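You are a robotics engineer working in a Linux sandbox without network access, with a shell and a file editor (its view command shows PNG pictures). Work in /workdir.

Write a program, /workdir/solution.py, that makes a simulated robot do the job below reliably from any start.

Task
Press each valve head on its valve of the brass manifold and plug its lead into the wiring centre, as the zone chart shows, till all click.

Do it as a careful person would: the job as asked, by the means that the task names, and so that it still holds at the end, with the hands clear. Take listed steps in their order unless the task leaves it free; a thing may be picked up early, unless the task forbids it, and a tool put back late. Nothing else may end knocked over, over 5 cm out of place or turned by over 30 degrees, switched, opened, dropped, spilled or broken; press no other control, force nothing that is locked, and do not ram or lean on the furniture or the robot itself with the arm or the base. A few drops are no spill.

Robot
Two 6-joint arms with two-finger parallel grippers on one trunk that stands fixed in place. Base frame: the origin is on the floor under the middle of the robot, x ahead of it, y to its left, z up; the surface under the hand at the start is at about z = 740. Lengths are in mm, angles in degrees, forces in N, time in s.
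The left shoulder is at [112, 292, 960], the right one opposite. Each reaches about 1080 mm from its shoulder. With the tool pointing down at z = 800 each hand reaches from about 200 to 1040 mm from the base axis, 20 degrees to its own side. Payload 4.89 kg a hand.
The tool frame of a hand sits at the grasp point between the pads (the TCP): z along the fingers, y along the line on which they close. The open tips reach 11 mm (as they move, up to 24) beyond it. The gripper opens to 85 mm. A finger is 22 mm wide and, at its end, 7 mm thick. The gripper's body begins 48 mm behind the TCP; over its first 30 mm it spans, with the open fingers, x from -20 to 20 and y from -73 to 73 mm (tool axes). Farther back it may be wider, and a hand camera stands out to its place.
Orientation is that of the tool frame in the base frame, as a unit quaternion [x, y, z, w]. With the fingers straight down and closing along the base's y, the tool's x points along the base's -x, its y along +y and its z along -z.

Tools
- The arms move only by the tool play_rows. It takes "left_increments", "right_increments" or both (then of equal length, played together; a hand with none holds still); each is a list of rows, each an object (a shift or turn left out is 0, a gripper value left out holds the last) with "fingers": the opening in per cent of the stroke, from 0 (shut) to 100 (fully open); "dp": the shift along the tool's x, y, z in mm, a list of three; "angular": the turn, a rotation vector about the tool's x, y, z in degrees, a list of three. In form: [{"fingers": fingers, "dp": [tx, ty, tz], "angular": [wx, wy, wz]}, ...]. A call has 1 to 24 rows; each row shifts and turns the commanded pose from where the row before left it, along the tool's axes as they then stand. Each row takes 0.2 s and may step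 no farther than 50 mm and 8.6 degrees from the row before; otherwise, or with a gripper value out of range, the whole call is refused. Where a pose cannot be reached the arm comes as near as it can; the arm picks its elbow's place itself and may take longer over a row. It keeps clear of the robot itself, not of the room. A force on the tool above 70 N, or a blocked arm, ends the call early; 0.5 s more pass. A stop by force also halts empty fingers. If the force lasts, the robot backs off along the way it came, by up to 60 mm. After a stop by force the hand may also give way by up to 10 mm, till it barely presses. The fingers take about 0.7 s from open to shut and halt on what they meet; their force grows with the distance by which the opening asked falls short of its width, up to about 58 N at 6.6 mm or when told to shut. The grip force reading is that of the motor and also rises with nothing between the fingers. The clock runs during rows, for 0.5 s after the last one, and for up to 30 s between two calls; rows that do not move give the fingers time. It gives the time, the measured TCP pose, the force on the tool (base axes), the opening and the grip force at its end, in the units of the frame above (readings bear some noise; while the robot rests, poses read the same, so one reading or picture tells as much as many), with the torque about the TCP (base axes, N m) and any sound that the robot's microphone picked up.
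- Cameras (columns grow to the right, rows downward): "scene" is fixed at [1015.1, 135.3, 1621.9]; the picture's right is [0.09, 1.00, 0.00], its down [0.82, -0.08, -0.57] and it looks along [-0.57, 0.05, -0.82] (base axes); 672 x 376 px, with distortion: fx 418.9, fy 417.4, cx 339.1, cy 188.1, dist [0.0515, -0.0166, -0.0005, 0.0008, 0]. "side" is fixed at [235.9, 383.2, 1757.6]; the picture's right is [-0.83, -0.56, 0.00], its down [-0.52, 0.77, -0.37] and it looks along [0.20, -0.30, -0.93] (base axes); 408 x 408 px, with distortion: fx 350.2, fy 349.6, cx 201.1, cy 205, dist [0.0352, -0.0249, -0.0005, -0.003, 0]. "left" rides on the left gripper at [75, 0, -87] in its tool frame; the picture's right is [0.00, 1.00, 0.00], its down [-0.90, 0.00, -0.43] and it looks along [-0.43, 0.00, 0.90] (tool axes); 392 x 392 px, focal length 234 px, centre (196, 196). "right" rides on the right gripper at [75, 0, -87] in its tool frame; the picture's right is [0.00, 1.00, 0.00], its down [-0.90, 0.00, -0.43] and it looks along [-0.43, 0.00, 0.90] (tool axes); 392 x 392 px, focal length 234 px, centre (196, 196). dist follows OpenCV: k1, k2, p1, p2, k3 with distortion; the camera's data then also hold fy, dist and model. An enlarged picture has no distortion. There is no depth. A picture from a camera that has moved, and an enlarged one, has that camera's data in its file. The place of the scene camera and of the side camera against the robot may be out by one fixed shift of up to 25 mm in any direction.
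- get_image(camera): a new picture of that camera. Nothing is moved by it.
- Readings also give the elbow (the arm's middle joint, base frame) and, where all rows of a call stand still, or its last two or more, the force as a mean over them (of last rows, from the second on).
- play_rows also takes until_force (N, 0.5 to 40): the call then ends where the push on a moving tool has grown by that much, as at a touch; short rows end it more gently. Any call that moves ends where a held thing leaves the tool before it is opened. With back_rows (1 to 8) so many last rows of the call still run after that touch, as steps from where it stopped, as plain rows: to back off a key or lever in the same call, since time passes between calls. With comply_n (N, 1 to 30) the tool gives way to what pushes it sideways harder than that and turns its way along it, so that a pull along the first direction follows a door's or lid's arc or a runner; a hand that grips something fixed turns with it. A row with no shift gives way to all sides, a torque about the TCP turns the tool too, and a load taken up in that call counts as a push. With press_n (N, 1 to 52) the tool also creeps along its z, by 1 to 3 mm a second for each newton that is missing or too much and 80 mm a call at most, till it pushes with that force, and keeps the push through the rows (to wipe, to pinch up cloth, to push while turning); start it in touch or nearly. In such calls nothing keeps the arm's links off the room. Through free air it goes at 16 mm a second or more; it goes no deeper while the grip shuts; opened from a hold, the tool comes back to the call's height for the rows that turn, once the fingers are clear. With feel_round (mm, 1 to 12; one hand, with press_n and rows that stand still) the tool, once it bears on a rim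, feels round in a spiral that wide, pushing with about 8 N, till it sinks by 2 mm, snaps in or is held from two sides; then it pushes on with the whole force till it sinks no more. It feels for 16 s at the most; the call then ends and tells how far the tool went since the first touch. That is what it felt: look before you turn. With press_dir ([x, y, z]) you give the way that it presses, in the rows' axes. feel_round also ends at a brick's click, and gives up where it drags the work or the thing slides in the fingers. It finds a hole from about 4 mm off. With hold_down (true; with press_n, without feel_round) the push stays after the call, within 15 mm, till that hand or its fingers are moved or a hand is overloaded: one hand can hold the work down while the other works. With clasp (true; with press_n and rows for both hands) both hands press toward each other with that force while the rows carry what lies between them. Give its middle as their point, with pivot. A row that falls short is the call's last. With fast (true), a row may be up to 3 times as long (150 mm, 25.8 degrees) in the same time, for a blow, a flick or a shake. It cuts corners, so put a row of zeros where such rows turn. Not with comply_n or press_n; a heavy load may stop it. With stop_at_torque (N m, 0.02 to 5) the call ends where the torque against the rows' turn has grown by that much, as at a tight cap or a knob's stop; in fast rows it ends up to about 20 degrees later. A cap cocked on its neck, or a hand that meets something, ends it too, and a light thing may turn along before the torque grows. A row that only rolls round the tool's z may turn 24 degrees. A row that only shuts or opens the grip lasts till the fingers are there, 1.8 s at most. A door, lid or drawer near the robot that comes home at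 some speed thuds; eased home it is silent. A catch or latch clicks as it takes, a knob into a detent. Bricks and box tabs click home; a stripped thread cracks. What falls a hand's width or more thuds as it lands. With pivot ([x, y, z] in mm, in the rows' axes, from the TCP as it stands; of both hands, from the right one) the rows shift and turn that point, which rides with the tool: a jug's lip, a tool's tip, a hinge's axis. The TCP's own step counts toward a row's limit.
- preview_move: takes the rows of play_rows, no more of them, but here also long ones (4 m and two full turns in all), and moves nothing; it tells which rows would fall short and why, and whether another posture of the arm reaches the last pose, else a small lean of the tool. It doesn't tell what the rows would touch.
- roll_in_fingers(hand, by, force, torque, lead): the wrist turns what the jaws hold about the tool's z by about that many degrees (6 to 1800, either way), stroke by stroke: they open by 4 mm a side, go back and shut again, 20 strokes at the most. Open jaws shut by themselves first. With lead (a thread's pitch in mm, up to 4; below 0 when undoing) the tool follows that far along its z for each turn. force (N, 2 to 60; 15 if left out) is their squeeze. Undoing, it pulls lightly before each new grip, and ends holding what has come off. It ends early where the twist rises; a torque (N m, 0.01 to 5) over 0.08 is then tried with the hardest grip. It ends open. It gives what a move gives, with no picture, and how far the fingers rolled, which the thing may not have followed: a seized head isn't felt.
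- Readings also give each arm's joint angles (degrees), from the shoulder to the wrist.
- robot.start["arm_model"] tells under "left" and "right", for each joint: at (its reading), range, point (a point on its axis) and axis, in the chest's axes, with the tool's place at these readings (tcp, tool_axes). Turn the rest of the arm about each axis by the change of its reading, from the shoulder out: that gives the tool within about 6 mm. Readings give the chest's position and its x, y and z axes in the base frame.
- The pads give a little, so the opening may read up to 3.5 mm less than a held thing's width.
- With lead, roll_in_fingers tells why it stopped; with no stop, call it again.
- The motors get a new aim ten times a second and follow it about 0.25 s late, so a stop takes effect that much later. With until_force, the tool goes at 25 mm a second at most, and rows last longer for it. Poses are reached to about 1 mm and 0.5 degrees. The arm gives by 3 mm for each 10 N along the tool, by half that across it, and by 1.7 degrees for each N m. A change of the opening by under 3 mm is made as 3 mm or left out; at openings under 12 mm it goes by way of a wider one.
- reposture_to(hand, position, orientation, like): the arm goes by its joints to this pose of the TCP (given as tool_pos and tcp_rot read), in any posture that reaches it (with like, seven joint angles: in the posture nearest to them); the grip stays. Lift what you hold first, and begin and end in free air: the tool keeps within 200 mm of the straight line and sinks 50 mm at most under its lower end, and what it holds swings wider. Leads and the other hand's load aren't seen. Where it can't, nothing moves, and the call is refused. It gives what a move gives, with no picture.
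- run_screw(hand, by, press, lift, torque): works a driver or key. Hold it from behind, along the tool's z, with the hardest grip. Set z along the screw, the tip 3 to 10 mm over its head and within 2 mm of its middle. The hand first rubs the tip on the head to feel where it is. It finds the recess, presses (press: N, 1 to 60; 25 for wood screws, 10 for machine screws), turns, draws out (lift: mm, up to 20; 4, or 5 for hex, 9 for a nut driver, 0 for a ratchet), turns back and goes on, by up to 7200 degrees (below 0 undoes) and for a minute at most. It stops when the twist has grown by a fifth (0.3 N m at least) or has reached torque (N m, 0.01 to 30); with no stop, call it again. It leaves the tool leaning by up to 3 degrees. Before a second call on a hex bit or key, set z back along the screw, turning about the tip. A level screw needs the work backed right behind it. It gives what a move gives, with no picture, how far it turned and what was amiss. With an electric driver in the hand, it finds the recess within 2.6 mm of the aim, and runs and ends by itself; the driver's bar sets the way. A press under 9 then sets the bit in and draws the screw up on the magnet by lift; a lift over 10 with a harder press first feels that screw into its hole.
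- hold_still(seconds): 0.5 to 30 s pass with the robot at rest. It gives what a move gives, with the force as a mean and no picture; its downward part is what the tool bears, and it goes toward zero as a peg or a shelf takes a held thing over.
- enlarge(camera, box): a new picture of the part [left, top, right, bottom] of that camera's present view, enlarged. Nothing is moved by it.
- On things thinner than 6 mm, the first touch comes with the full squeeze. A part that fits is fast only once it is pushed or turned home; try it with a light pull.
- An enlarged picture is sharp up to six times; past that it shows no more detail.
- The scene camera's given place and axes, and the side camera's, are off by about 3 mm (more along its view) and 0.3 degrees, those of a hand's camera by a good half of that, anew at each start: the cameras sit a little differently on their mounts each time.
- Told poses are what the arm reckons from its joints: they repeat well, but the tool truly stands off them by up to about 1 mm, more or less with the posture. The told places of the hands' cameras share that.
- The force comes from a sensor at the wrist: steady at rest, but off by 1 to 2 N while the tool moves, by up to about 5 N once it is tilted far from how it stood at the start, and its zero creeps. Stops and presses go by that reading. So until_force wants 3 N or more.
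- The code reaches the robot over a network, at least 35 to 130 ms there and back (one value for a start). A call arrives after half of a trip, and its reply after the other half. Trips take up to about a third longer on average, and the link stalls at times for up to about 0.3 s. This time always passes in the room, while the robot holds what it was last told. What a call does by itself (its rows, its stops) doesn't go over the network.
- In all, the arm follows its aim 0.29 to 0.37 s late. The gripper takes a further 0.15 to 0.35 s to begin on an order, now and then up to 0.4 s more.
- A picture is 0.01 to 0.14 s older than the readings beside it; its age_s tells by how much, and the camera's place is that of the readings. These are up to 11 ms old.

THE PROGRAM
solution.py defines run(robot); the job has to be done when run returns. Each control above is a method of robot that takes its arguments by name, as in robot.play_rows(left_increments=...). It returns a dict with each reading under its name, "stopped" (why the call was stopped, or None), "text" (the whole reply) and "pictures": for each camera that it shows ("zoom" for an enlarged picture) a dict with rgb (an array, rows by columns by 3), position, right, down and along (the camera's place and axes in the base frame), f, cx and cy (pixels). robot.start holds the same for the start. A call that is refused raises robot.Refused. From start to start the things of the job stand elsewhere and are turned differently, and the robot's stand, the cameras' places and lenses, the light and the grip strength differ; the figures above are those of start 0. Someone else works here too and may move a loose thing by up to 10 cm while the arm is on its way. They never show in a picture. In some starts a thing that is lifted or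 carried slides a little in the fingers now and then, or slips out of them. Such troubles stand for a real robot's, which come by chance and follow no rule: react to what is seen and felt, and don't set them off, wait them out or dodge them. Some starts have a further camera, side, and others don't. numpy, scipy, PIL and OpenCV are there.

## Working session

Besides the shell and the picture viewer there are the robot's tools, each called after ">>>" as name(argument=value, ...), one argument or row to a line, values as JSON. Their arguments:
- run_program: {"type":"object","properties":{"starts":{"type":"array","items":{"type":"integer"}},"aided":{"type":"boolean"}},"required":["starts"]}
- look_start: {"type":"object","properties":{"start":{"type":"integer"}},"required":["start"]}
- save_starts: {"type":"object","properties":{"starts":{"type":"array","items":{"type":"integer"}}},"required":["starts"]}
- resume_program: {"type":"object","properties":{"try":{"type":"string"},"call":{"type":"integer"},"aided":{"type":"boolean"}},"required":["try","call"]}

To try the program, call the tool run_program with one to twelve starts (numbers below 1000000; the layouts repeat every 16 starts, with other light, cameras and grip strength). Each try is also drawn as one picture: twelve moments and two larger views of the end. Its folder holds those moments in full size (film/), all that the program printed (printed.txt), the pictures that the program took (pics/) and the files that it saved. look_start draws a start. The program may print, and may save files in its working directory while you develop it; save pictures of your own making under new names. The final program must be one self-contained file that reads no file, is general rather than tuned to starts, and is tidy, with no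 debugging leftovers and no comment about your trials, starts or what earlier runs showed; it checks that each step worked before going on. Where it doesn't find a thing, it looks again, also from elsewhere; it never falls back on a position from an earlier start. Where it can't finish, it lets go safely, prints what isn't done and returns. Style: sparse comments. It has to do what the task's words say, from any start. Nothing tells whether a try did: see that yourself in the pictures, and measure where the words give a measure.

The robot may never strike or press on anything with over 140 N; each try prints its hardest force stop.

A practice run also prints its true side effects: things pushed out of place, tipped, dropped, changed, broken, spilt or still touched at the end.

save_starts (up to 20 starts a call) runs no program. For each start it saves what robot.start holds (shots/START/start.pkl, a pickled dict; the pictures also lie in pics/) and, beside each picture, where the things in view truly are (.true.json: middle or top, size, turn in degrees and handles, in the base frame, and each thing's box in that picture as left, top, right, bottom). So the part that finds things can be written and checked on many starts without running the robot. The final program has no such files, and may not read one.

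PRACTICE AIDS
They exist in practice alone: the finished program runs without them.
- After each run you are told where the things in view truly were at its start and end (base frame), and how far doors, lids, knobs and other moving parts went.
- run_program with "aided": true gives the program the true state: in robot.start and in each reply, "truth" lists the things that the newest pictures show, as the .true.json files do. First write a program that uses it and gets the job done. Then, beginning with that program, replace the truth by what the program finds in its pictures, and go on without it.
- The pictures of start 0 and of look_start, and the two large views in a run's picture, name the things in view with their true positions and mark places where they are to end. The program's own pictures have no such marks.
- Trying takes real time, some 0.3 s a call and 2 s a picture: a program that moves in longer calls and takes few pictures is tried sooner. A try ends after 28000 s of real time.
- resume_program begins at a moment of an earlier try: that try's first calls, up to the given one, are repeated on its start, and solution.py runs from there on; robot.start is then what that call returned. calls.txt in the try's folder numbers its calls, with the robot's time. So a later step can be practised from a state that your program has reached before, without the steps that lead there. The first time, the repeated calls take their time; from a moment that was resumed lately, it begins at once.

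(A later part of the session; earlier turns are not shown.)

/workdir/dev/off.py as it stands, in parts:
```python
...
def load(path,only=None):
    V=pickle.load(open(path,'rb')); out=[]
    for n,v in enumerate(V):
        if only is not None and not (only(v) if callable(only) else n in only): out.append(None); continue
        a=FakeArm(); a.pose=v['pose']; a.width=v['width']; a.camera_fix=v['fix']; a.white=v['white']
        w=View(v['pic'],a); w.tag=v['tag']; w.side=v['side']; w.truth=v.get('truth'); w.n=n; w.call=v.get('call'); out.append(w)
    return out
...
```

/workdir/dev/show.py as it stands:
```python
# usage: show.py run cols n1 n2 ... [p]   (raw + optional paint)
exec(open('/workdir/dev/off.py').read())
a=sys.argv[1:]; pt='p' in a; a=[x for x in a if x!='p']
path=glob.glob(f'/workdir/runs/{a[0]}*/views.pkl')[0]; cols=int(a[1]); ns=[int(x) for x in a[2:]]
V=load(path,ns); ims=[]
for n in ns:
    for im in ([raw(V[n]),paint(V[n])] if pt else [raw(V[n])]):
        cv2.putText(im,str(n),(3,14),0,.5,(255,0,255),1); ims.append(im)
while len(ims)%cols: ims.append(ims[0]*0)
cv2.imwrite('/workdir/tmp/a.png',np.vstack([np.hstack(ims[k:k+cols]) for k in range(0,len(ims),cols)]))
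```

```bash
cd /workdir && tail -n +150 runs/015_start3/log.txt | cut -c1-200 | grep -v '^   stop' | head -120
```

```text
run @872 v193 SETBACK the green head is held back
install @872 v193 SETBACK the green head is held back
survey @886 v197 gh [ 558 -178  761] t90; rh [529 112 761] t90; gp [481  64 752] t91; rp [599 -30 748] t90 
install @886 v197 ======== ('head', 'green')
find @896 v200 green head [ 555.9 -180.7  761.3] tilt 90 ax 105 ex -165 m 0.83 err [-0.1  0.3 -0.7] T90/16.0 
run @897 v200 [ 552.5 -168.4  771.6] left lay cost 278 open 61 tilt 20->20 goal [517.6 -83.9 761.3]
run @907 v201 SETBACK the green head is held back
install @907 v201 SETBACK the green head is held back
survey @920 v205 gh [ 558 -179  761] t90; rh [529 112 761] t90; gp [481  63 748] t90; rp [599 -29 748] t90 (2.3s)
install @920 v205 ======== ('head', 'red')
find @930 v208 red head [527.4 111.3 761.3] tilt 90 ax 3 ex -87 m 0.88 err [ 0.4  0.3 -0.7] T90/93.0 
run @931 v208 [536.4 111.8 772.3] left lay cost 181 open 61 tilt 0->0 goal [527.6 136.1 761.3]
sight_hold @941 v210 d [-1.7 -0.3  1. ] ang -3.1 c 0.55 w 42.9 | nominal err [ 1.  -0.   0.2] T90/105.0 | seen err [-0.7 -0.3  1.1] T 
find @954 v213 red head [527.8 133.4 761.3] tilt 90 ax 10 ex -80 m 0.88 err [-0.2  0.4 -0.7] T90/100.0 
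run @955 v213 [524.1 132.8 771.6] left lay cost 177 open 61 tilt 20->20 goal [527.6 136.1 761.3]
sight_hold @966 v215 d [-1.7 -0.3 -2.3] ang -4.6 c 0.73 w 41.9 | nominal err [0.3 0.6 0.3] T90/101.0 | seen err [-1.4  0.3 -2. ] T 
find @980 v218 red head [528.6 132.  761.3] tilt 90 ax 3 ex -87 m 0.88 err [ 0.6 -0.  -0.7] T90/93.0 
run @981 v218 [524.8 131.8 771.6] left lay cost 178 open 61 tilt 20->20 goal [527.6 136.1 761.3]
sight_hold @991 v220 SETBACK the red head sits askew in the fingers
run @997 v220 SETBACK the red head sits askew in the fingers
install @997 v220 SETBACK the red head sits askew in the fingers
survey @1010 v224 gh [ 556 -179  761] t90; rh [530 133 761] t90; gp [481  63 751] t90; rp [600 -30 748] t90 (2.2s)
install @1010 v224 ======== ('head', 'red')
find @1020 v227 red head [529.2 134.1 761.3] tilt 90 ax 2 ex -88 m 0.88 err [ 0.2  2.1 -0.7] T90/92.0 
run @1021 v227 [538.2 134.4 772.3] right lay cost 184 open 61 tilt 0->0 goal [527.6 136.1 761.3]
sight_hold @1031 v229 d [-0.8 -0.1  0.2] ang -1.6 c 0.74 w 42.2 | nominal err [ 1.5  0.7 -0.2] T90/104.0 | seen err [ 0.7  0.6 -0. ] T 
find @1046 v232 red head [527.  133.7 761.3] tilt 90 ax 10 ex -80 m 0.87 err [-0.   0.7 -0.7] T90/100.0 
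run @1047 v232 [539.5 136.  771.6] left lay cost 188 open 61 tilt 20->20 goal [527.6 136.1 761.3]
sight_hold @1057 v234 d [-1.3 -0.2  0.2] ang 0.6 c 0.73 w 42.2 | nominal err [ 0.6  0.  -0.4] T90/98.0 | seen err [-0.8 -0.2 -0.2] T 
find @1070 v237 red head [527.1 136.  761.3] tilt 90 ax 10 ex -80 m 0.87 err [ 0.1 -0.  -0.7] T90/100.0 
run @1071 v237 [535.5 140.4 771.9] left lay cost 189 open 61 tilt 15->0 goal [527.6 136.1 761.3]
sight_hold @1081 v239 d [-1.8 -0.3  0.9] ang -2.6 c 0.55 w 42.9 | nominal err [ 0.8 -0.2 -0.1] T90/101.0 | seen err [-1.  -0.5  0.9] T 
find @1094 v242 red head [527.  140.8 761.3] tilt 90 ax 11 ex -79 m 0.87 err [-0.   0.8 -0.7] T90/101.0 
run @1095 v242 [535.8 142.6 772.3] left lay cost 177 open 61 tilt 0->0 goal [527.6 146.1 761.3]
sight_hold @1105 v244 d [-0.9 -0.2 -0.3] ang 0.6 c 0.61 w 42.2 | nominal err [ 0.6 -0.2  0.6] T91/104.0 | seen err [-0.3 -0.4  0.3] T 
install @1109 v244 SETBACK the red head does not come to rest as it should
survey @1123 v248 gh [ 556 -179  761] t90; rh [528 147 761] t90; gp [480  63 748] t90; rp [600 -33 752] t81 (2.1s)
install @1123 v248 ======== ('head', 'green')
find @1132 v251 green head [ 554.5 -179.1  761.3] tilt 90 ax 106 ex -164 m 0.86 err [ 0.5  1.9 -0.7] T90/-164.0 
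run @1133 v251 [ 549.5 -161.2  766.8] right stand cost 199 open 61 tilt 60->30 goal [ 487.6 -173.9  766. ]
run @1143 v252 SETBACK the green head is held back
install @1143 v252 SETBACK the green head is held back
survey @1157 v256 gh [ 561 -179  761] t90; rh [528 135 761] t90; gp [481  63 751] t91; rp [600 -32 751] t90 
install @1157 v256 ======== ('head', 'red')
find @1166 v259 red head [526.6 133.8 761.3] tilt 90 ax 7 ex -83 m 0.82 err [-0.4  0.8 -0.7] T90/97.0 
run @1167 v259 [535.9 132.1 771.9] left lay cost 190 open 61 tilt 15->0 goal [527.6 136.1 761.3]
sight_hold @1177 v261 d [-0.3 -0.1  0.4] ang 0.1 c 0.61 w 41.9 | nominal err [-0.3 -0.  -0.3] T90/-81.0 | seen err [-0.6 -0.1  0.2] T 
find @1192 v264 red head [527.9 137.1 761.3] tilt 90 ax 10 ex -80 m 0.81 err [-0.1  2.1 -0.7] T90/-80.0 
run @1193 v264 [536.3 141.5 771.9] right lay cost 193 open 61 tilt 15->0 goal [527.6 136.1 761.3]
run @1202 v265 SETBACK the red head slipped
install @1202 v265 SETBACK the red head slipped
survey @1216 v269 gh [ 559 -154  761] t90; rh [528 134 761] t90; gp [480  62 751] t90; rp [606 -37 752] t83 
install @1216 v269 ======== ('head', 'red')
find @1225 v272 red head [526.4 132.9 761.3] tilt 90 ax 12 ex -78 m 0.88 err [0.4 0.9 0.3] T90/-80.0 
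run @1226 v272 [529.9 130.7 771.9] left lay cost 201 open 61 tilt 15->0 goal [537.6 156.1 761.3]
sight_hold @1237 v274 d [-0.1 -0.1  0.1] ang -1.1 c 0.71 w 42.9 | nominal err [0.3 0.1 0. ] T90/-61.0 | seen err [0.2 0.  0.1] T90/ 
find @1251 v277 red head [537.5 155.4 761.3] tilt 90 ax 30 ex -60 m 0.87 err [ 0.5  0.4 -0.7] T90/-60.0 
run @1252 v277 [545.2 159.9 772.3] left lay cost 193 open 61 tilt 0->0 goal [537.6 156.1 761.3]
run @1258 v278 SETBACK something is in the way of the red head
install @1258 v278 SETBACK something is in the way of the red head
survey @1271 v282 gh [ 563 -140  761] t90; rh [538 156 761] t90; gp [480  63 752] t89; rp [608 -36 752] t91 
install @1271 v282 ======== ('head', 'green')
find @1281 v285 green head [ 562.1 -142.8  761.3] tilt 90 ax 70 ex 160 m 0.84 err [ 0.1  0.2 -0.7] T90/-21.0 
run @1282 v285 [ 565.  -134.8  770.8] left stand cost 192 open 61 tilt 30->60 goal [517.6 -53.9 766. ]
run @1290 v286 SETBACK the fingers did not close cleanly on the green head
install @1290 v286 SETBACK the fingers did not close cleanly on the green head
survey @1304 v290 gh [ 570 -152  761] t90; rh [538 156 761] t90; gp [480  63 748] t90; rp [607 -34 753] t79 ![607.0, -36.0, 748.0] (2.0s)
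install @1304 v290 ======== ('head', 'red')
find @1315 v293 red head [537.5 155.2 761.3] tilt 90 ax 31 ex -59 m 0.88 err [ 0.5  0.2 -0.7] T90/-60.0 
run @1316 v293 [545.2 159.8 772.3] left lay cost 192 open 52 tilt 0->0 goal [537.6 166.1 761.3]
sight_hold @1327 v295 d [-0.5 -0.3  0.4] ang 0.4 c 0.70 w 42.2 | nominal err [ 1.1  0.7 -0.7] T89/-58.0 | seen err [ 0.7  0.4 -0.3] T 
find @1340 v298 red head [537.4 166.8 761.3] tilt 90 ax 31 ex -59 m 0.88 err [ 0.4  0.8 -0.7] T90/-60.0 
run @1341 v298 [549.5 173.9 772.3] left lay cost 190 open 52 tilt 0->0 goal [537.6 166.1 761.3]
sight_hold @1350 v300 d [-5.8 -3.3  5.6] ang 2.6 c 0.65 w 42.2 | nominal err [0.6 0.4 0. ] T90/-59.0 | seen err [-5.2 -3.   5.7] T 
find @1363 v303 red head [544.2 168.2 761.3] tilt 90 ax 30 ex -60 m 0.88 err [ 0.2  0.2 -0.7] T90/-60.0 
run @1364 v303 [552.  172.7 772.3] left lay cost 184 open 61 tilt 0->0 goal [537.6 166.1 761.3]
sight_hold @1375 v305 d [-0.2 -0.1 -0.2] ang -1.0 c 0.70 w 42.2 | nominal err [ 0.5  0.7 -0.1] T90/-60.0 | seen err [ 0.3  0.6 -0.2] T 
find @1388 v308 red head [536.9 165.5 761.3] tilt 90 ax 30 ex -60 m 0.88 err [-0.1  0.5 -0.7] T90/-60.0 
run @1389 v308 [542.7 168.9 771.6] left lay cost 194 open 61 tilt 20->20 goal [537.6 166.1 761.3]
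sight_hold @1399 v310 d [-3.1 -1.8  5.5] ang 3.6 c 0.74 w 42.2 | nominal err [-0.  -0.2 -0.8] T90/-61.0 | seen err [-3.1 -2.   4.8] T 
install @1403 v310 SETBACK the red head does not come to rest as it should
survey @1416 v314 gh [ 570 -133  761] t90; rh [543 169 761] t90; gp [480  62 752] t87; rp [608 -36 748] t90 (2.0s)
install @1416 v314 ======== ('head', 'red')
find @1426 v317 red head [541.5 167.6 761.3] tilt 90 ax 30 ex -60 m 0.81 err [ 0.5  0.6 -0.7] T90/-60.0 
run @1427 v317 [543.4 168.8 771.6] left lay cost 195 open 61 tilt 20->20 goal [487.6 206.1 761.3]
run @1435 v318 SETBACK the red head slipped
install @1435 v318 SETBACK the red head slipped
survey @1448 v322 gh [ 570 -133  761] t90; rh [530 164 761] t90; gp [480  62 752] t90; rp [610 -37 746] t94 (2.3s)
install @1448 v322 ======== ('head', 'red')
find @1458 v325 red head [529.6 162.6 761.3] tilt 90 ax 30 ex -60 m 0.88 err [ 0.6  0.6 -0.7] T90/-60.0 
run @1459 v325 [532.2 164.2 772.3] left lay cost 183 open 61 tilt 0->0 goal [537.6 166.1 761.3]
sight_hold @1469 v327 d [-1.3 -0.7  0.7] ang -3.6 c 0.58 w 42.9 | nominal err [ 0.5  0.7 -0.3] T90/-60.0 | seen err [-0.8  0.   0.4] T 
find @1482 v330 red head [536.9 167.6 761.3] tilt 90 ax 30 ex -60 m 0.88 err [-0.1  0.6 -0.7] T90/-60.0 
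run @1483 v330 [538.8 168.7 771.6] left lay cost 189 open 52 tilt 20->20 goal [537.6 166.1 761.3]
run @1497 v331 SETBACK the red head is held back
install @1497 v331 SETBACK the red head is held back
survey @1511 v335 gh [ 566 -128  761] t90; rh [548 131 769] t90 ![547.0, 129.0, 764.0]; gp [480  63 752] t88; rp [606 -34 752] t107 (2.5s)
install @1511 v335 ======== ('head', 'red')
find @1522 v338 red head [547.4 129.3 765.3] tilt 98 ax 53 ex -31 m 0.78 err [0.4 0.3 1.3] T99/-49.0 
run @1523 v338 [553.6 137.7 774.9] left lay cost 185 open 61 tilt 8->0 goal [517.6 136.1 761.3]
run @1530 v339 SETBACK something is in the way of the red head
install @1530 v339 SETBACK something is in the way of the red head
inspect @1544 v343 fitted 3 
survey @1557 v347 gh [ 565 -128  761] t90; rh [551 132 761] t90 ![547.0, 129.0, 764.0]; bh [526 173 761] t90; gp [480  63 752] t89; rp [606 -36 744] t116 (3.5s)
install @1557 v347 ======== ('head', 'blue')
find @1567 v350 blue head [525.2 171.8 761.3] tilt 90 ax 41 ex -49 m 0.83 err [0.2 0.8 0.3] T90/131.0 
run @1568 v350 [525.2 171.8 766.3] left lay cost 202 open 70 tilt 0->0 goal [487.6 216.1 761.3]
sight_hold @1578 v352 d [  0.1  -0.  -12.2] ang -0.0 c 0.67 w 51.5 | nominal err [-0.3 -0.3 12.9] T90/130.0 | seen err [-0.2 -0.3  0.7] T 
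find @1592 v355 blue head [487.6 216.  761.3] tilt 90 ax 40 ex -50 m 0.84 err [-0.4 -0.  -0.7] T90/130.0 
run @1593 v355 [500.  226.3 769.7] left stand cost 96 open 61 tilt 40->50 goal [487.6 216.1 766. ]
sight_hold @1603 v357 d [ 0.5  0.3 -0.3] ang 1.0 c 0.71 w 41.9 | nominal err [ 0.1  0.5 -0.4] T0/64.0 | seen err [ 0.6  0.8 -0.7] T 
find @1616 v360 blue head [487.9 216.3 766. ] tilt 0 ax 0 ex -29 m 0.89 err [-0.1  0.3  0. ] T0/64.0 
run @1617 v360 [487.9 216.3 785. ] left fit cost 2 open 61 tilt 0->0 goal [674.8 119.2 856. ]
sight_hold @1626 v362 d [-0.   1.2 -4.8] ang 3.7 c 0.72 w 41.9 | nominal err [-0.1 -0.7  4.8] T4/-54.0 | seen err [-0.1  0.5 -0. ] T 
   heard @1644 snap [-7.3  4.9 33.7]
press @1644 v362 True off [0.2 0.6 0.1] F [-7.3  4.9 33.7] 
inspect @1663 v366 fitted 4 
calls 1665 views 366
```

```bash
cd /workdir && cat dev/off.py && python3 dev/show.py 015_start3 4 141 142 143 144 122 123 134 136 && ls runs/015_start3/ runs/015_start3/film
```

```text
import pickle,glob,sys,time
for f in sorted(glob.glob('/workdir/src/[a-y]_*.py')): exec(compile(open(f).read(),f,'exec'))
np.set_printoptions(precision=1,suppress=True,linewidth=200)
class FakeArm:
    def __init__(s): s.camera_fix=np.zeros(6); s.white=np.ones(3)
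def mk(v,arms):
    a=arms[v['side']]; a.pose=v['pose']; a.width=v['width']; w=View(v['pic'],a); w.tag=v['tag']; w.side=v['side']; return w
def dataset(s,cal=True):
    V,T,_=pickle.load(open(f'/workdir/runs/007_start{s}/views.pkl','rb'))
    arms={k:FakeArm() for k in('left','right')}
    for k,g in(('left',1),('right',-1)):
        arms[k].white=white_point([mk(v,arms) for v in V if v['side']==k and v['tag'] in('over','cal')])
        if cal: arms[k].camera_fix=calibrate([mk(v,arms) for v in V if v['side']==k and v['tag']=='cal'],np.array([450,g*130,740.]))
    return [mk(v,arms) for v in V],T,arms
def paint(v):
    s=v.shades; out=np.zeros(v.rgb.shape,'f4')
    for k,c in dict(green=(0,1,0),red=(0,0,1),blue=(1,.3,0),yellow=(0,1,1),white=(.7,.7,.7)).items(): out+=s[k][...,None]*np.array(c,'f4')
    out=out*(.4+.6*v.clear[...,None]); out[...,0]+=.25*(1-v.clear)
    return (np.clip(out,0,1)*255).astype('u1')[::-1,::-1].copy()
def raw(v): return (v.rgb[::-1,::-1,::-1]*255).astype('u1').copy()
def load(path,only=None):
    V=pickle.load(open(path,'rb')); out=[]
    for n,v in enumerate(V):
        if only is not None and not (only(v) if callable(only) else n in only): out.append(None); continue
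        a=FakeArm(); a.pose=v['pose']; a.width=v['width']; a.camera_fix=v['fix']; a.white=v['white']
        w=View(v['pic'],a); w.tag=v['tag']; w.side=v['side']; w.truth=v.get('truth'); w.n=n; w.call=v.get('call'); out.append(w)
    return out
MAN={0:(625,250),1:(725,150),2:(675,200),3:(675,150),4:(625,100),5:(625,150),6:(625,100),7:(625,100),8:(625,200),9:(625,200),10:(525,150),11:(625,50),12:(625,100)}
def tname(kind,colour): return f'{colour} valve head' if kind=='head' else f'{colour} zone plug'
def draw(v,things):
    im=(v.rgb[:,:,::-1]*255).astype('u1').copy(); k=2; im=cv2.resize(im,None,fx=k,fy=k,interpolation=cv2.INTER_CUBIC)
    for t in things:
        if t is None: continue
        P=lambda x:np.round((v.project(x)+.5)*k-.5).astype('i4')
        cv2.polylines(im,[cv2.convexHull(P(t.hull()))],True,(255,0,255),1)
        cv2.line(im,tuple(P(t.p).tolist()),tuple(P(t.p+t.axis*35).tolist()),(255,255,0),1)
        if t.kind=='head':
            b=t.p+t.axis*STUB_LEVEL; cv2.line(im,tuple(P(b+t.R[:,0]*21).tolist()),tuple(P(b+t.R[:,0]*42).tolist()),(0,0,0),2)
    return im[::-1,::-1]
runs/015_start3/:
calls.txt
film
film.png
log.txt
pics
printed.txt
solution.py
trace.txt
views.pkl

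runs/015_start3/film:
00_0s.png
01_74s.png
02_126s.png
03_264s.png
04_529s.png
05_808s.png
06_1001s.png
07_1376s.png
08_1877s.png
09_2432s.png
10_2699s.png
11_2993s.png
```

View /workdir/tmp/a.png

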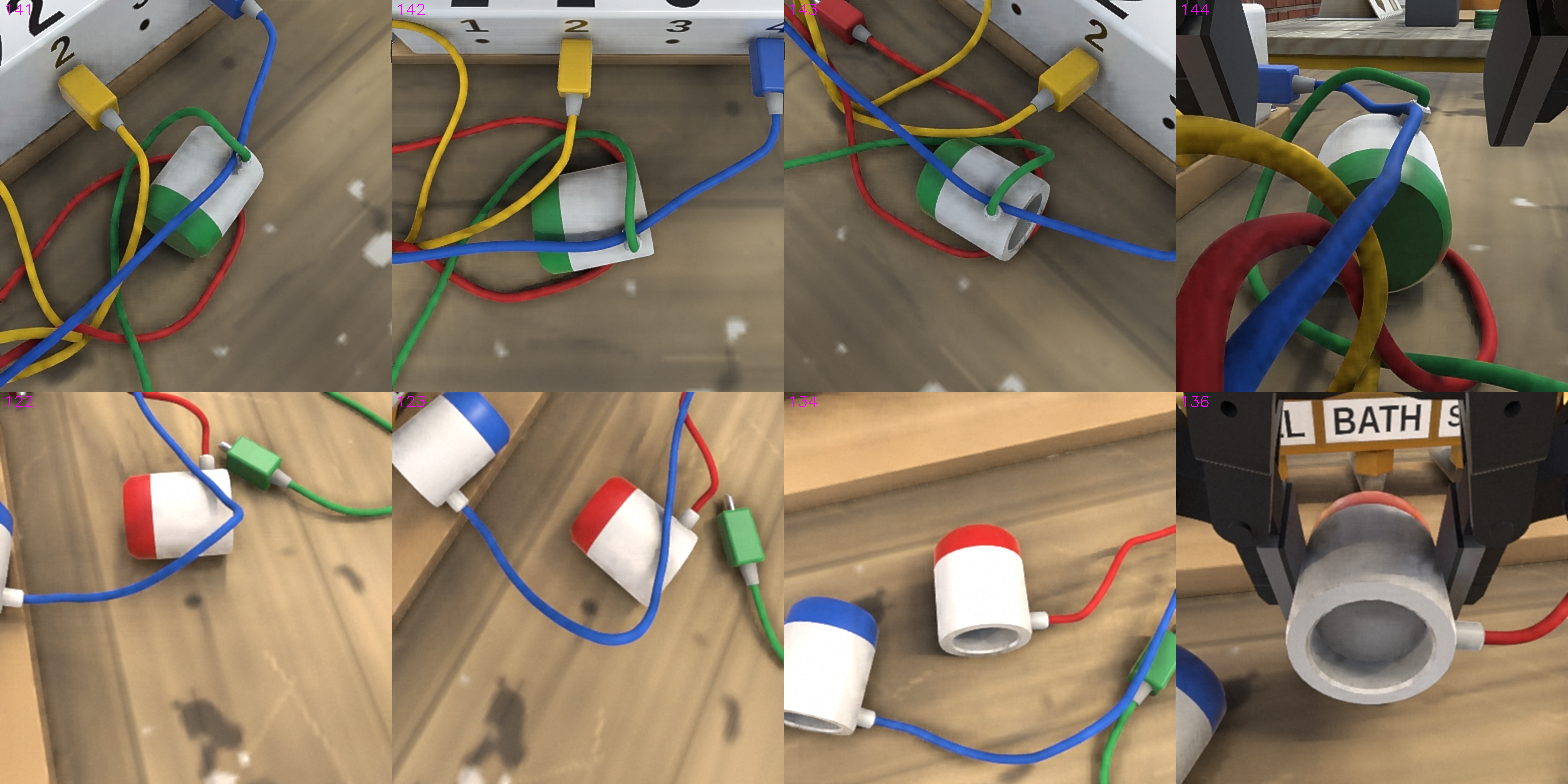

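View /workdir/runs/015_start3/film.png

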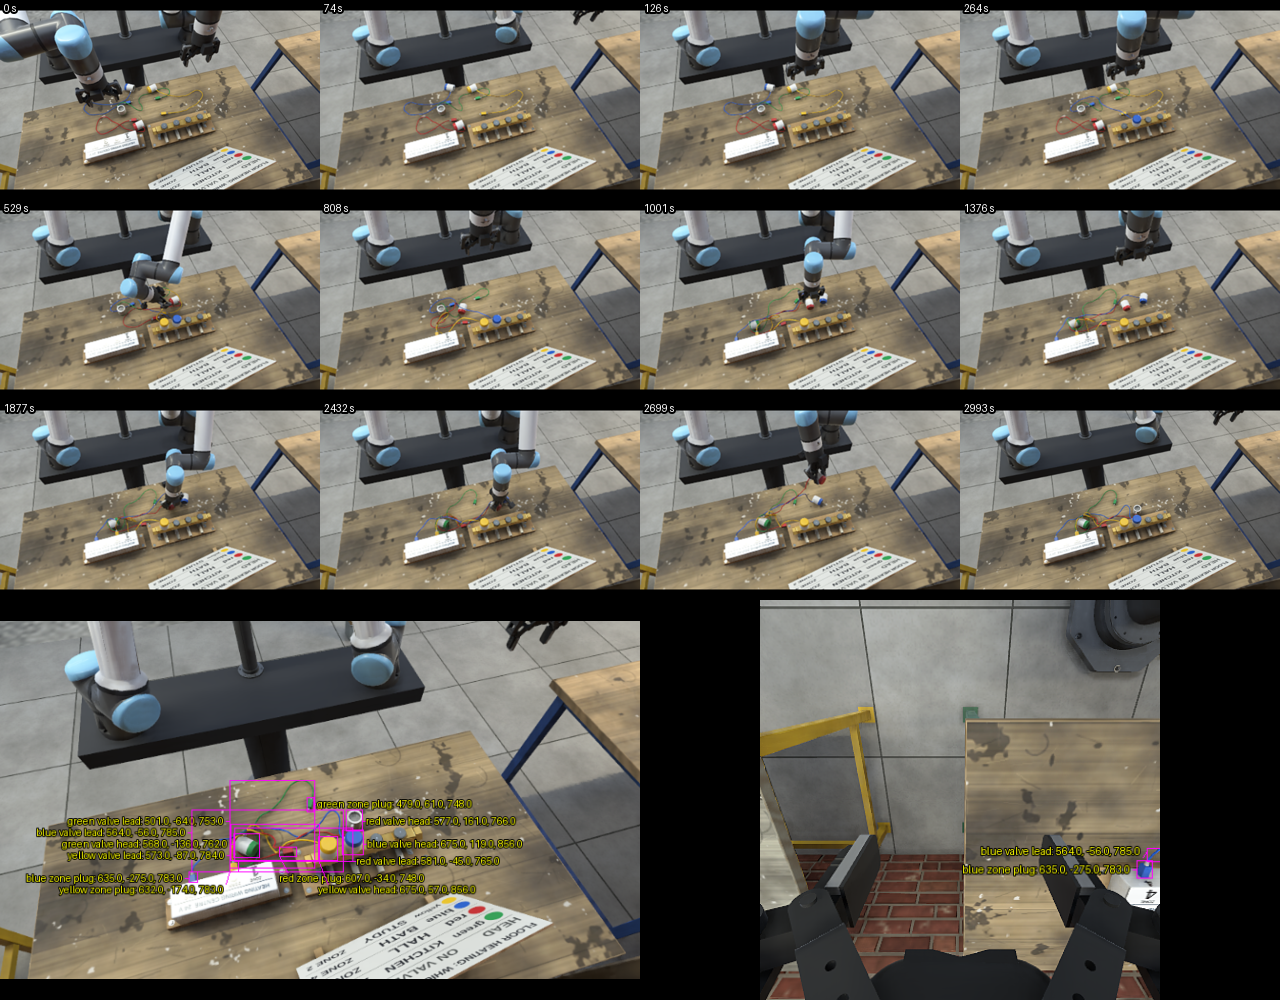

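```bash
cd /workdir && cat > tmp/h.py <<'E'
import pickle,sys
V=pickle.load(open(f'/workdir/runs/{sys.argv[1]}/views.pkl','rb'))
for name in sys.argv[2:]:
    last=None
    for n,v in enumerate(V):
        t=(v.get('truth') or {}).get(name)
        if t:
            s=(t['centre'],t.get('tilt'),t.get('yaw'))
            if s!=last and t['centre'][2]>775: print(name,n,v['call'],s, {k:x for k,x in t.items() if k not in('centre','tilt','yaw','name','box','size')})
            last=s
E
python3 tmp/h.py 015_start1 'red zone plug' 'yellow zone plug' | cut -c1-200; python3 tmp/h.py 015_start3 'yellow zone plug' 'blue zone plug'| cut -c1-200 | head -50; python3 dev/show.py 015_start1 4 109 110 111 129 175 176 177 178
```

```text
red zone plug 109 515 ([650.0, -125.0, 784.0], 90, -91.0) {'foot_top_z': [776.0, 792.0]}
red zone plug 110 543 ([662.0, -126.0, 786.0], 90, -90.0) {'foot_top_z': [778.0, 794.0]}
red zone plug 111 561 ([660.0, -126.0, 789.0], 79, -90.0) {'foot_top_z': [776.0, 801.0]}
red zone plug 129 669 ([653.0, -125.0, 784.0], 92, -90.0) {'foot_top_z': [776.0, 793.0]}
red zone plug 130 694 ([682.0, -125.0, 784.0], 91, -91.0) {'foot_top_z': [775.0, 792.0]}
red zone plug 138 725 ([682.0, -125.0, 783.0], 91, -91.0) {'foot_top_z': [775.0, 792.0]}
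red zone plug 139 733 ([682.0, -125.0, 783.0], 92, -91.0) {'foot_top_z': [775.0, 792.0]}
yellow zone plug 86 402 ([653.0, -175.0, 785.0], 90, -90.0) {'foot_top_z': [776.0, 793.0]}
yellow zone plug 87 421 ([686.0, -175.0, 784.0], 89, -90.0) {'foot_top_z': [776.0, 793.0]}
yellow zone plug 101 484 ([686.0, -175.0, 784.0], 90, -91.0) {'foot_top_z': [776.0, 792.0]}
yellow zone plug 174 899 ([686.0, -175.0, 784.0], 91, -90.0) {'foot_top_z': [776.0, 792.0]}
yellow zone plug 103 450 ([606.0, -174.0, 784.0], 90, 59.0) {'foot_top_z': [775.0, 792.0]}
yellow zone plug 104 470 ([635.0, -175.0, 783.0], 92, 156.0) {'foot_top_z': [774.0, 792.0]}
yellow zone plug 112 501 ([635.0, -175.0, 783.0], 92, 154.0) {'foot_top_z': [774.0, 792.0]}
yellow zone plug 121 555 ([635.0, -174.0, 783.0], 92, 149.0) {'foot_top_z': [774.0, 792.0]}
yellow zone plug 122 563 ([635.0, -174.0, 783.0], 92, 147.0) {'foot_top_z': [774.0, 792.0]}
yellow zone plug 126 580 ([635.0, -174.0, 783.0], 92, 144.0) {'foot_top_z': [775.0, 792.0]}
yellow zone plug 127 587 ([635.0, -174.0, 783.0], 92, 140.0) {'foot_top_z': [775.0, 792.0]}
yellow zone plug 131 604 ([635.0, -174.0, 783.0], 91, 139.0) {'foot_top_z': [775.0, 792.0]}
yellow zone plug 137 636 ([635.0, -174.0, 783.0], 91, 138.0) {'foot_top_z': [775.0, 792.0]}
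yellow zone plug 145 672 ([635.0, -175.0, 785.0], 87, 39.0) {'foot_top_z': [775.0, 795.0]}
yellow zone plug 153 706 ([635.0, -175.0, 785.0], 87, 47.0) {'foot_top_z': [775.0, 795.0]}
yellow zone plug 161 742 ([634.0, -175.0, 785.0], 87, 49.0) {'foot_top_z': [775.0, 795.0]}
yellow zone plug 169 775 ([634.0, -175.0, 785.0], 88, 65.0) {'foot_top_z': [775.0, 795.0]}
yellow zone plug 177 808 ([634.0, -175.0, 785.0], 88, 72.0) {'foot_top_z': [775.0, 795.0]}
yellow zone plug 185 842 ([634.0, -174.0, 785.0], 87, 74.0) {'foot_top_z': [775.0, 795.0]}
yellow zone plug 193 876 ([633.0, -175.0, 785.0], 87, 74.0) {'foot_top_z': [774.0, 796.0]}
yellow zone plug 201 910 ([633.0, -175.0, 785.0], 88, 78.0) {'foot_top_z': [774.0, 795.0]}
yellow zone plug 209 941 ([633.0, -175.0, 785.0], 88, 81.0) {'foot_top_z': [774.0, 795.0]}
yellow zone plug 210 948 ([633.0, -175.0, 785.0], 88, 82.0) {'foot_top_z': [774.0, 795.0]}
yellow zone plug 214 966 ([633.0, -175.0, 784.0], 89, 84.0) {'foot_top_z': [774.0, 794.0]}
yellow zone plug 219 991 ([633.0, -175.0, 784.0], 89, 86.0) {'foot_top_z': [774.0, 794.0]}
yellow zone plug 220 1000 ([633.0, -175.0, 784.0], 90, 87.0) {'foot_top_z': [774.0, 794.0]}
yellow zone plug 228 1031 ([633.0, -174.0, 784.0], 90, 89.0) {'foot_top_z': [774.0, 794.0]}
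yellow zone plug 233 1057 ([633.0, -174.0, 784.0], 91, 91.0) {'foot_top_z': [774.0, 794.0]}
yellow zone plug 238 1081 ([633.0, -174.0, 784.0], 91, 93.0) {'foot_top_z': [774.0, 794.0]}
yellow zone plug 243 1105 ([633.0, -174.0, 783.0], 91, 94.0) {'foot_top_z': [773.0, 794.0]}
yellow zone plug 251 1136 ([633.0, -174.0, 783.0], 91, 95.0) {'foot_top_z': [773.0, 794.0]}
yellow zone plug 252 1146 ([632.0, -175.0, 785.0], 88, 82.0) {'foot_top_z': [774.0, 796.0]}
yellow zone plug 260 1177 ([632.0, -174.0, 784.0], 89, 86.0) {'foot_top_z': [774.0, 795.0]}
yellow zone plug 273 1237 ([632.0, -174.0, 784.0], 90, 89.0) {'foot_top_z': [774.0, 794.0]}
yellow zone plug 286 1293 ([632.0, -174.0, 783.0], 91, 93.0) {'foot_top_z': [773.0, 794.0]}
yellow zone plug 305 1382 ([632.0, -174.0, 783.0], 92, 93.0) {'foot_top_z': [773.0, 794.0]}
yellow zone plug 331 1500 ([632.0, -174.0, 783.0], 91, 93.0) {'foot_top_z': [773.0, 794.0]}
yellow zone plug 351 1578 ([632.0, -174.0, 783.0], 92, 93.0) {'foot_top_z': [773.0, 794.0]}
blue zone plug 112 501 ([603.0, -273.0, 784.0], 92, -90.0) {'foot_top_z': [775.0, 793.0]}
blue zone plug 113 523 ([636.0, -275.0, 784.0], 91, -90.0) {'foot_top_z': [775.0, 792.0]}
blue zone plug 121 555 ([636.0, -275.0, 784.0], 91, -91.0) {'foot_top_z': [775.0, 792.0]}
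blue zone plug 122 563 ([636.0, -274.0, 784.0], 90, -92.0) {'foot_top_z': [776.0, 792.0]}
blue zone plug 126 580 ([635.0, -274.0, 784.0], 90, -93.0) {'foot_top_z': [776.0, 792.0]}
blue zone plug 136 627 ([635.0, -274.0, 784.0], 90, -92.0) {'foot_top_z': [776.0, 792.0]}
blue zone plug 153 706 ([635.0, -275.0, 784.0], 90, -91.0) {'foot_top_z': [776.0, 792.0]}
blue zone plug 161 742 ([635.0, -275.0, 784.0], 91, -90.0) {'foot_top_z': [775.0, 792.0]}
blue zone plug 177 808 ([635.0, -274.0, 784.0], 89, -93.0) {'foot_top_z': [776.0, 793.0]}
blue zone plug 193 876 ([635.0, -274.0, 784.0], 89, -92.0) {'foot_top_z': [776.0, 793.0]}
blue zone plug 209 941 ([635.0, -274.0, 784.0], 90, -92.0) {'foot_top_z': [776.0, 792.0]}
blue zone plug 214 966 ([635.0, -274.0, 784.0], 90, -91.0) {'foot_top_z': [776.0, 792.0]}
blue zone plug 215 974 ([635.0, -275.0, 784.0], 90, -91.0) {'foot_top_z': [776.0, 792.0]}
blue zone plug 220 1000 ([635.0, -275.0, 784.0], 91, -91.0) {'foot_top_z': [775.0, 792.0]}
blue zone plug 260 1177 ([635.0, -274.0, 784.0], 90, -93.0) {'foot_top_z': [775.0, 792.0]}
blue zone plug 261 1186 ([635.0, -274.0, 784.0], 91, -92.0) {'foot_top_z': [775.0, 792.0]}Traceback (most recent call last):
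  File "/workdir/dev/show.py", line 7, in <module>
    for im in ([raw(V[n]),paint(V[n])] if pt else [raw(V[n])]):
                                                       ~^^^
IndexError: list index out of range
```

View /workdir/tmp/a.png

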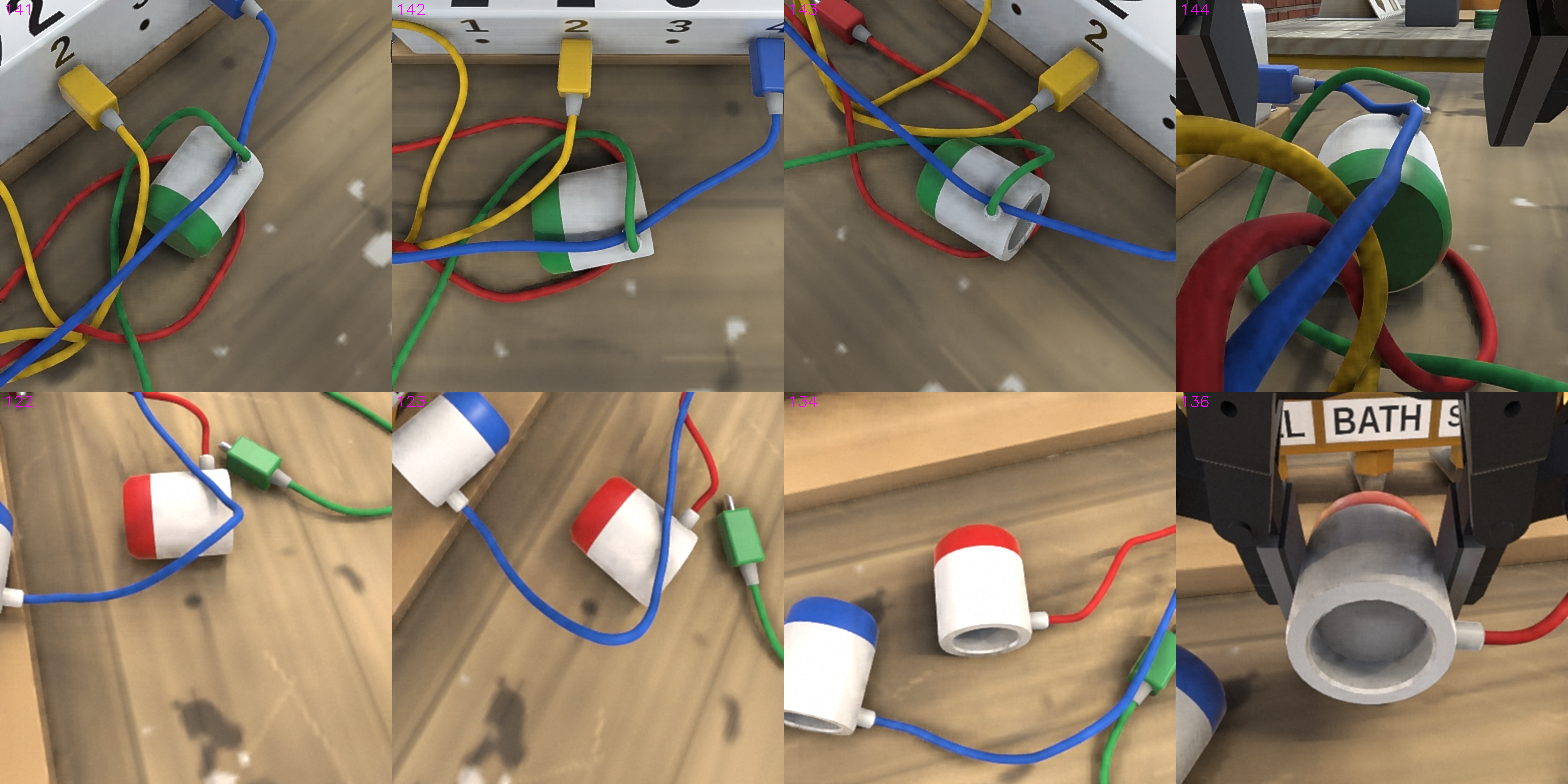

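```bash
cd /workdir && sed -i "s|glob.glob(f'/workdir/runs/{a\[0\]}\*/views.pkl')\[0\]|sorted(glob.glob(f'/workdir/runs/{a[0]}*/views.pkl'),key=len)[0]|" dev/show.py && python3 dev/show.py 015_start1 4 109 110 111 129 175 176 177 178; sed -n '/^5[1-4][0-9] /p;/^6[6-9][0-9] /p' runs/015_start1/trace.txt | cut -c1-150 | sed -n '5,30p;50,72p'
```

```text
514 902 sight_hold l 1  [ 638.4 -125.5  808.3] F [-0.4 -4.5  1.7] w 16.1  
516 903 move l 1 {'until_force': 11} [ 645.7 -125.3  808.2] F [-0.5 -3.8  1.7] w 16.1  
517 904 move l 3 {'until_force': 6} [ 653.3 -124.5  808.4] F [-0.4 -4.5  1.5] w 16.1  
518 906 move l 2 {'until_force': 6} [ 656.6 -124.8  808.5] F [-0.2 -4.2  2. ] w 16.1  
519 906 move l 1  [ 658.7 -125.1  808.5] F [ 0.3 -4.2  1. ] w 16.1  
520 907 move l 1  [ 660.8 -124.5  808.4] F [-1.2 -3.7  1.5] w 16.1  
521 908 move l 1  [ 662.3 -124.7  808.8] F [ 0.4 -4.5  1.1] w 16.1  
522 909 move l 1  [ 664.7 -124.7  809. ] F [ 0.9 -4.4  0.8] w 16.1  
523 910 move l 1  [ 665.7 -124.7  808.4] F [-2.3 -3.9  1. ] w 16.1  
524 911 move l 1  [ 666.8 -124.9  808.3] F [-4.1 -2.1  0.2] w 16.1  
525 912 move l 1  [ 668.1 -124.9  808.4] F [-6.8 -2.9  1.5] w 16.1  
526 913 move l 1  [ 668.8 -124.9  808.5] F [-8.6 -3.   0.6] w 16.1  
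527 914 move l 1  [ 669.5 -125.3  808.5] F [-12.1  -0.8   2.9] w 16.1  
528 915 move l 1  [ 670.1 -125.   808.6] F [-14.6  -0.9   2.7] w 16.1  
529 916 move l 1  [ 670.8 -124.9  808.7] F [-17.3  -1.6   3.2] w 16.1  
530 917 move l 1  [ 671.8 -124.9  808.8] F [-21.9  -0.5   3.6] w 16.1  
531 918 move l 1  [ 672.  -124.9  808.8] F [-23.7   0.3   4.2] w 16.1  
532 919 move l 1  [ 672.5 -125.   808.8] F [-28.7  -0.4   4.4] w 16.1  
533 920 move l 1  [ 672.7 -125.2  808.9] F [-34.    1.9   4.9] w 16.1  
534 921 move l 1  [ 672.8 -125.2  809.1] F [-38.8   1.5   5.8] w 16.1  
535 922 move l 1  [ 673.1 -125.1  809.3] F [-43.4   3.1   6.5] w 16.1  
536 923 move l 1  [ 673.2 -125.1  809.4] F [-46.7   3.    6.9] w 16.1  
537 924 move l 1  [ 674.2 -125.2  809.4] F [-50.4   5.4   5.8] w 16.1  
538 925 move l 1  [ 675.9 -125.5  809.4] F [-51.1   5.7   5.4] w 16.1  
539 926 move l 1  [ 676.3 -125.5  809.4] F [-54.1   6.1   6.2] w 16.1  
540 926 move l 1  [ 676.4 -125.3  809.2] F [-57.1   6.1   6.5] w 16.1  
673 1152 move l 1  [ 663.9 -124.1  809. ] F [ 0.9 -2.8  1. ] w 16.1  
674 1153 move l 1  [ 666.  -124.7  809.2] F [ 0.1 -3.2  1.3] w 16.1  
675 1154 move l 1  [ 667.4 -125.1  809.4] F [-0.3 -2.7  1.4] w 16.1  
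676 1155 move l 1  [ 668.6 -124.9  809.3] F [-2.6 -4.2  0.7] w 16.1  
677 1156 move l 1  [ 669.7 -124.9  809.4] F [-4.5 -4.9  0.8] w 16.1  
678 1156 move l 1  [ 670.7 -125.1  809.6] F [-6.2 -3.5  1.3] w 16.1  
679 1157 move l 1  [ 671.6 -125.   809.4] F [-9.6 -2.3  2.3] w 16.1  
680 1158 move l 1  [ 672.4 -124.8  809.7] F [-12.8  -1.7   3.2] w 16.1  
681 1159 move l 1  [ 673.4 -125.3  809.8] F [-16.3  -0.4   3.8] w 16.1  
682 1160 move l 1  [ 674.2 -125.1  809.8] F [-18.8  -0.4   3.8] w 16.1  
683 1161 move l 1  [ 674.6 -125.1  809.9] F [-23.2  -0.5   4. ] w 16.1  
684 1162 move l 1  [ 675.2 -125.4  810.1] F [-26.6   1.5   4.1] w 16.1  
685 1163 move l 1  [ 675.8 -125.3  810.1] F [-29.8   1.4   4.1] w 16.1  
686 1164 move l 1  [ 675.9 -125.2  810.1] F [-32.9   1.7   4.7] w 16.1  
687 1165 move l 1  [ 676.1 -125.3  810.3] F [-38.    3.5   6. ] w 16.1  
688 1166 move l 1  [ 676.1 -125.3  810.3] F [-42.4   3.4   6. ] w 16.1  snap
689 1167 move l 1  [ 675.8 -125.2  810.4] F [-6.3 -3.4  1.2] w 16.1  
690 1169 g l 1  [ 675.2 -125.   810.5] F [ 0.  -3.   0.8] w 32.9  
691 1172 move l 3 {'until_force': 12} [ 659.5 -125.7  868.3] F [ 0.2 -3.1  0.3] w 32.9  
692 1176 move l 13  [ 548.1  305.2 1151.6] F [-1.  -0.1 -0.6] w 85.2  
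693 1177 scan l 1  [ 548.2  305.1 1151.6] F [-1.1  0.5 -0.5] w 85.2  
695 1179 move l 5  [ 547.7   84.6 1151.6] F [-0.9  1.2  0. ] w 85.2  
696 1180 scan l 1  [ 548.9   85.2 1151.4] F [-0.7  1.1 -0.5] w 85.2  
```

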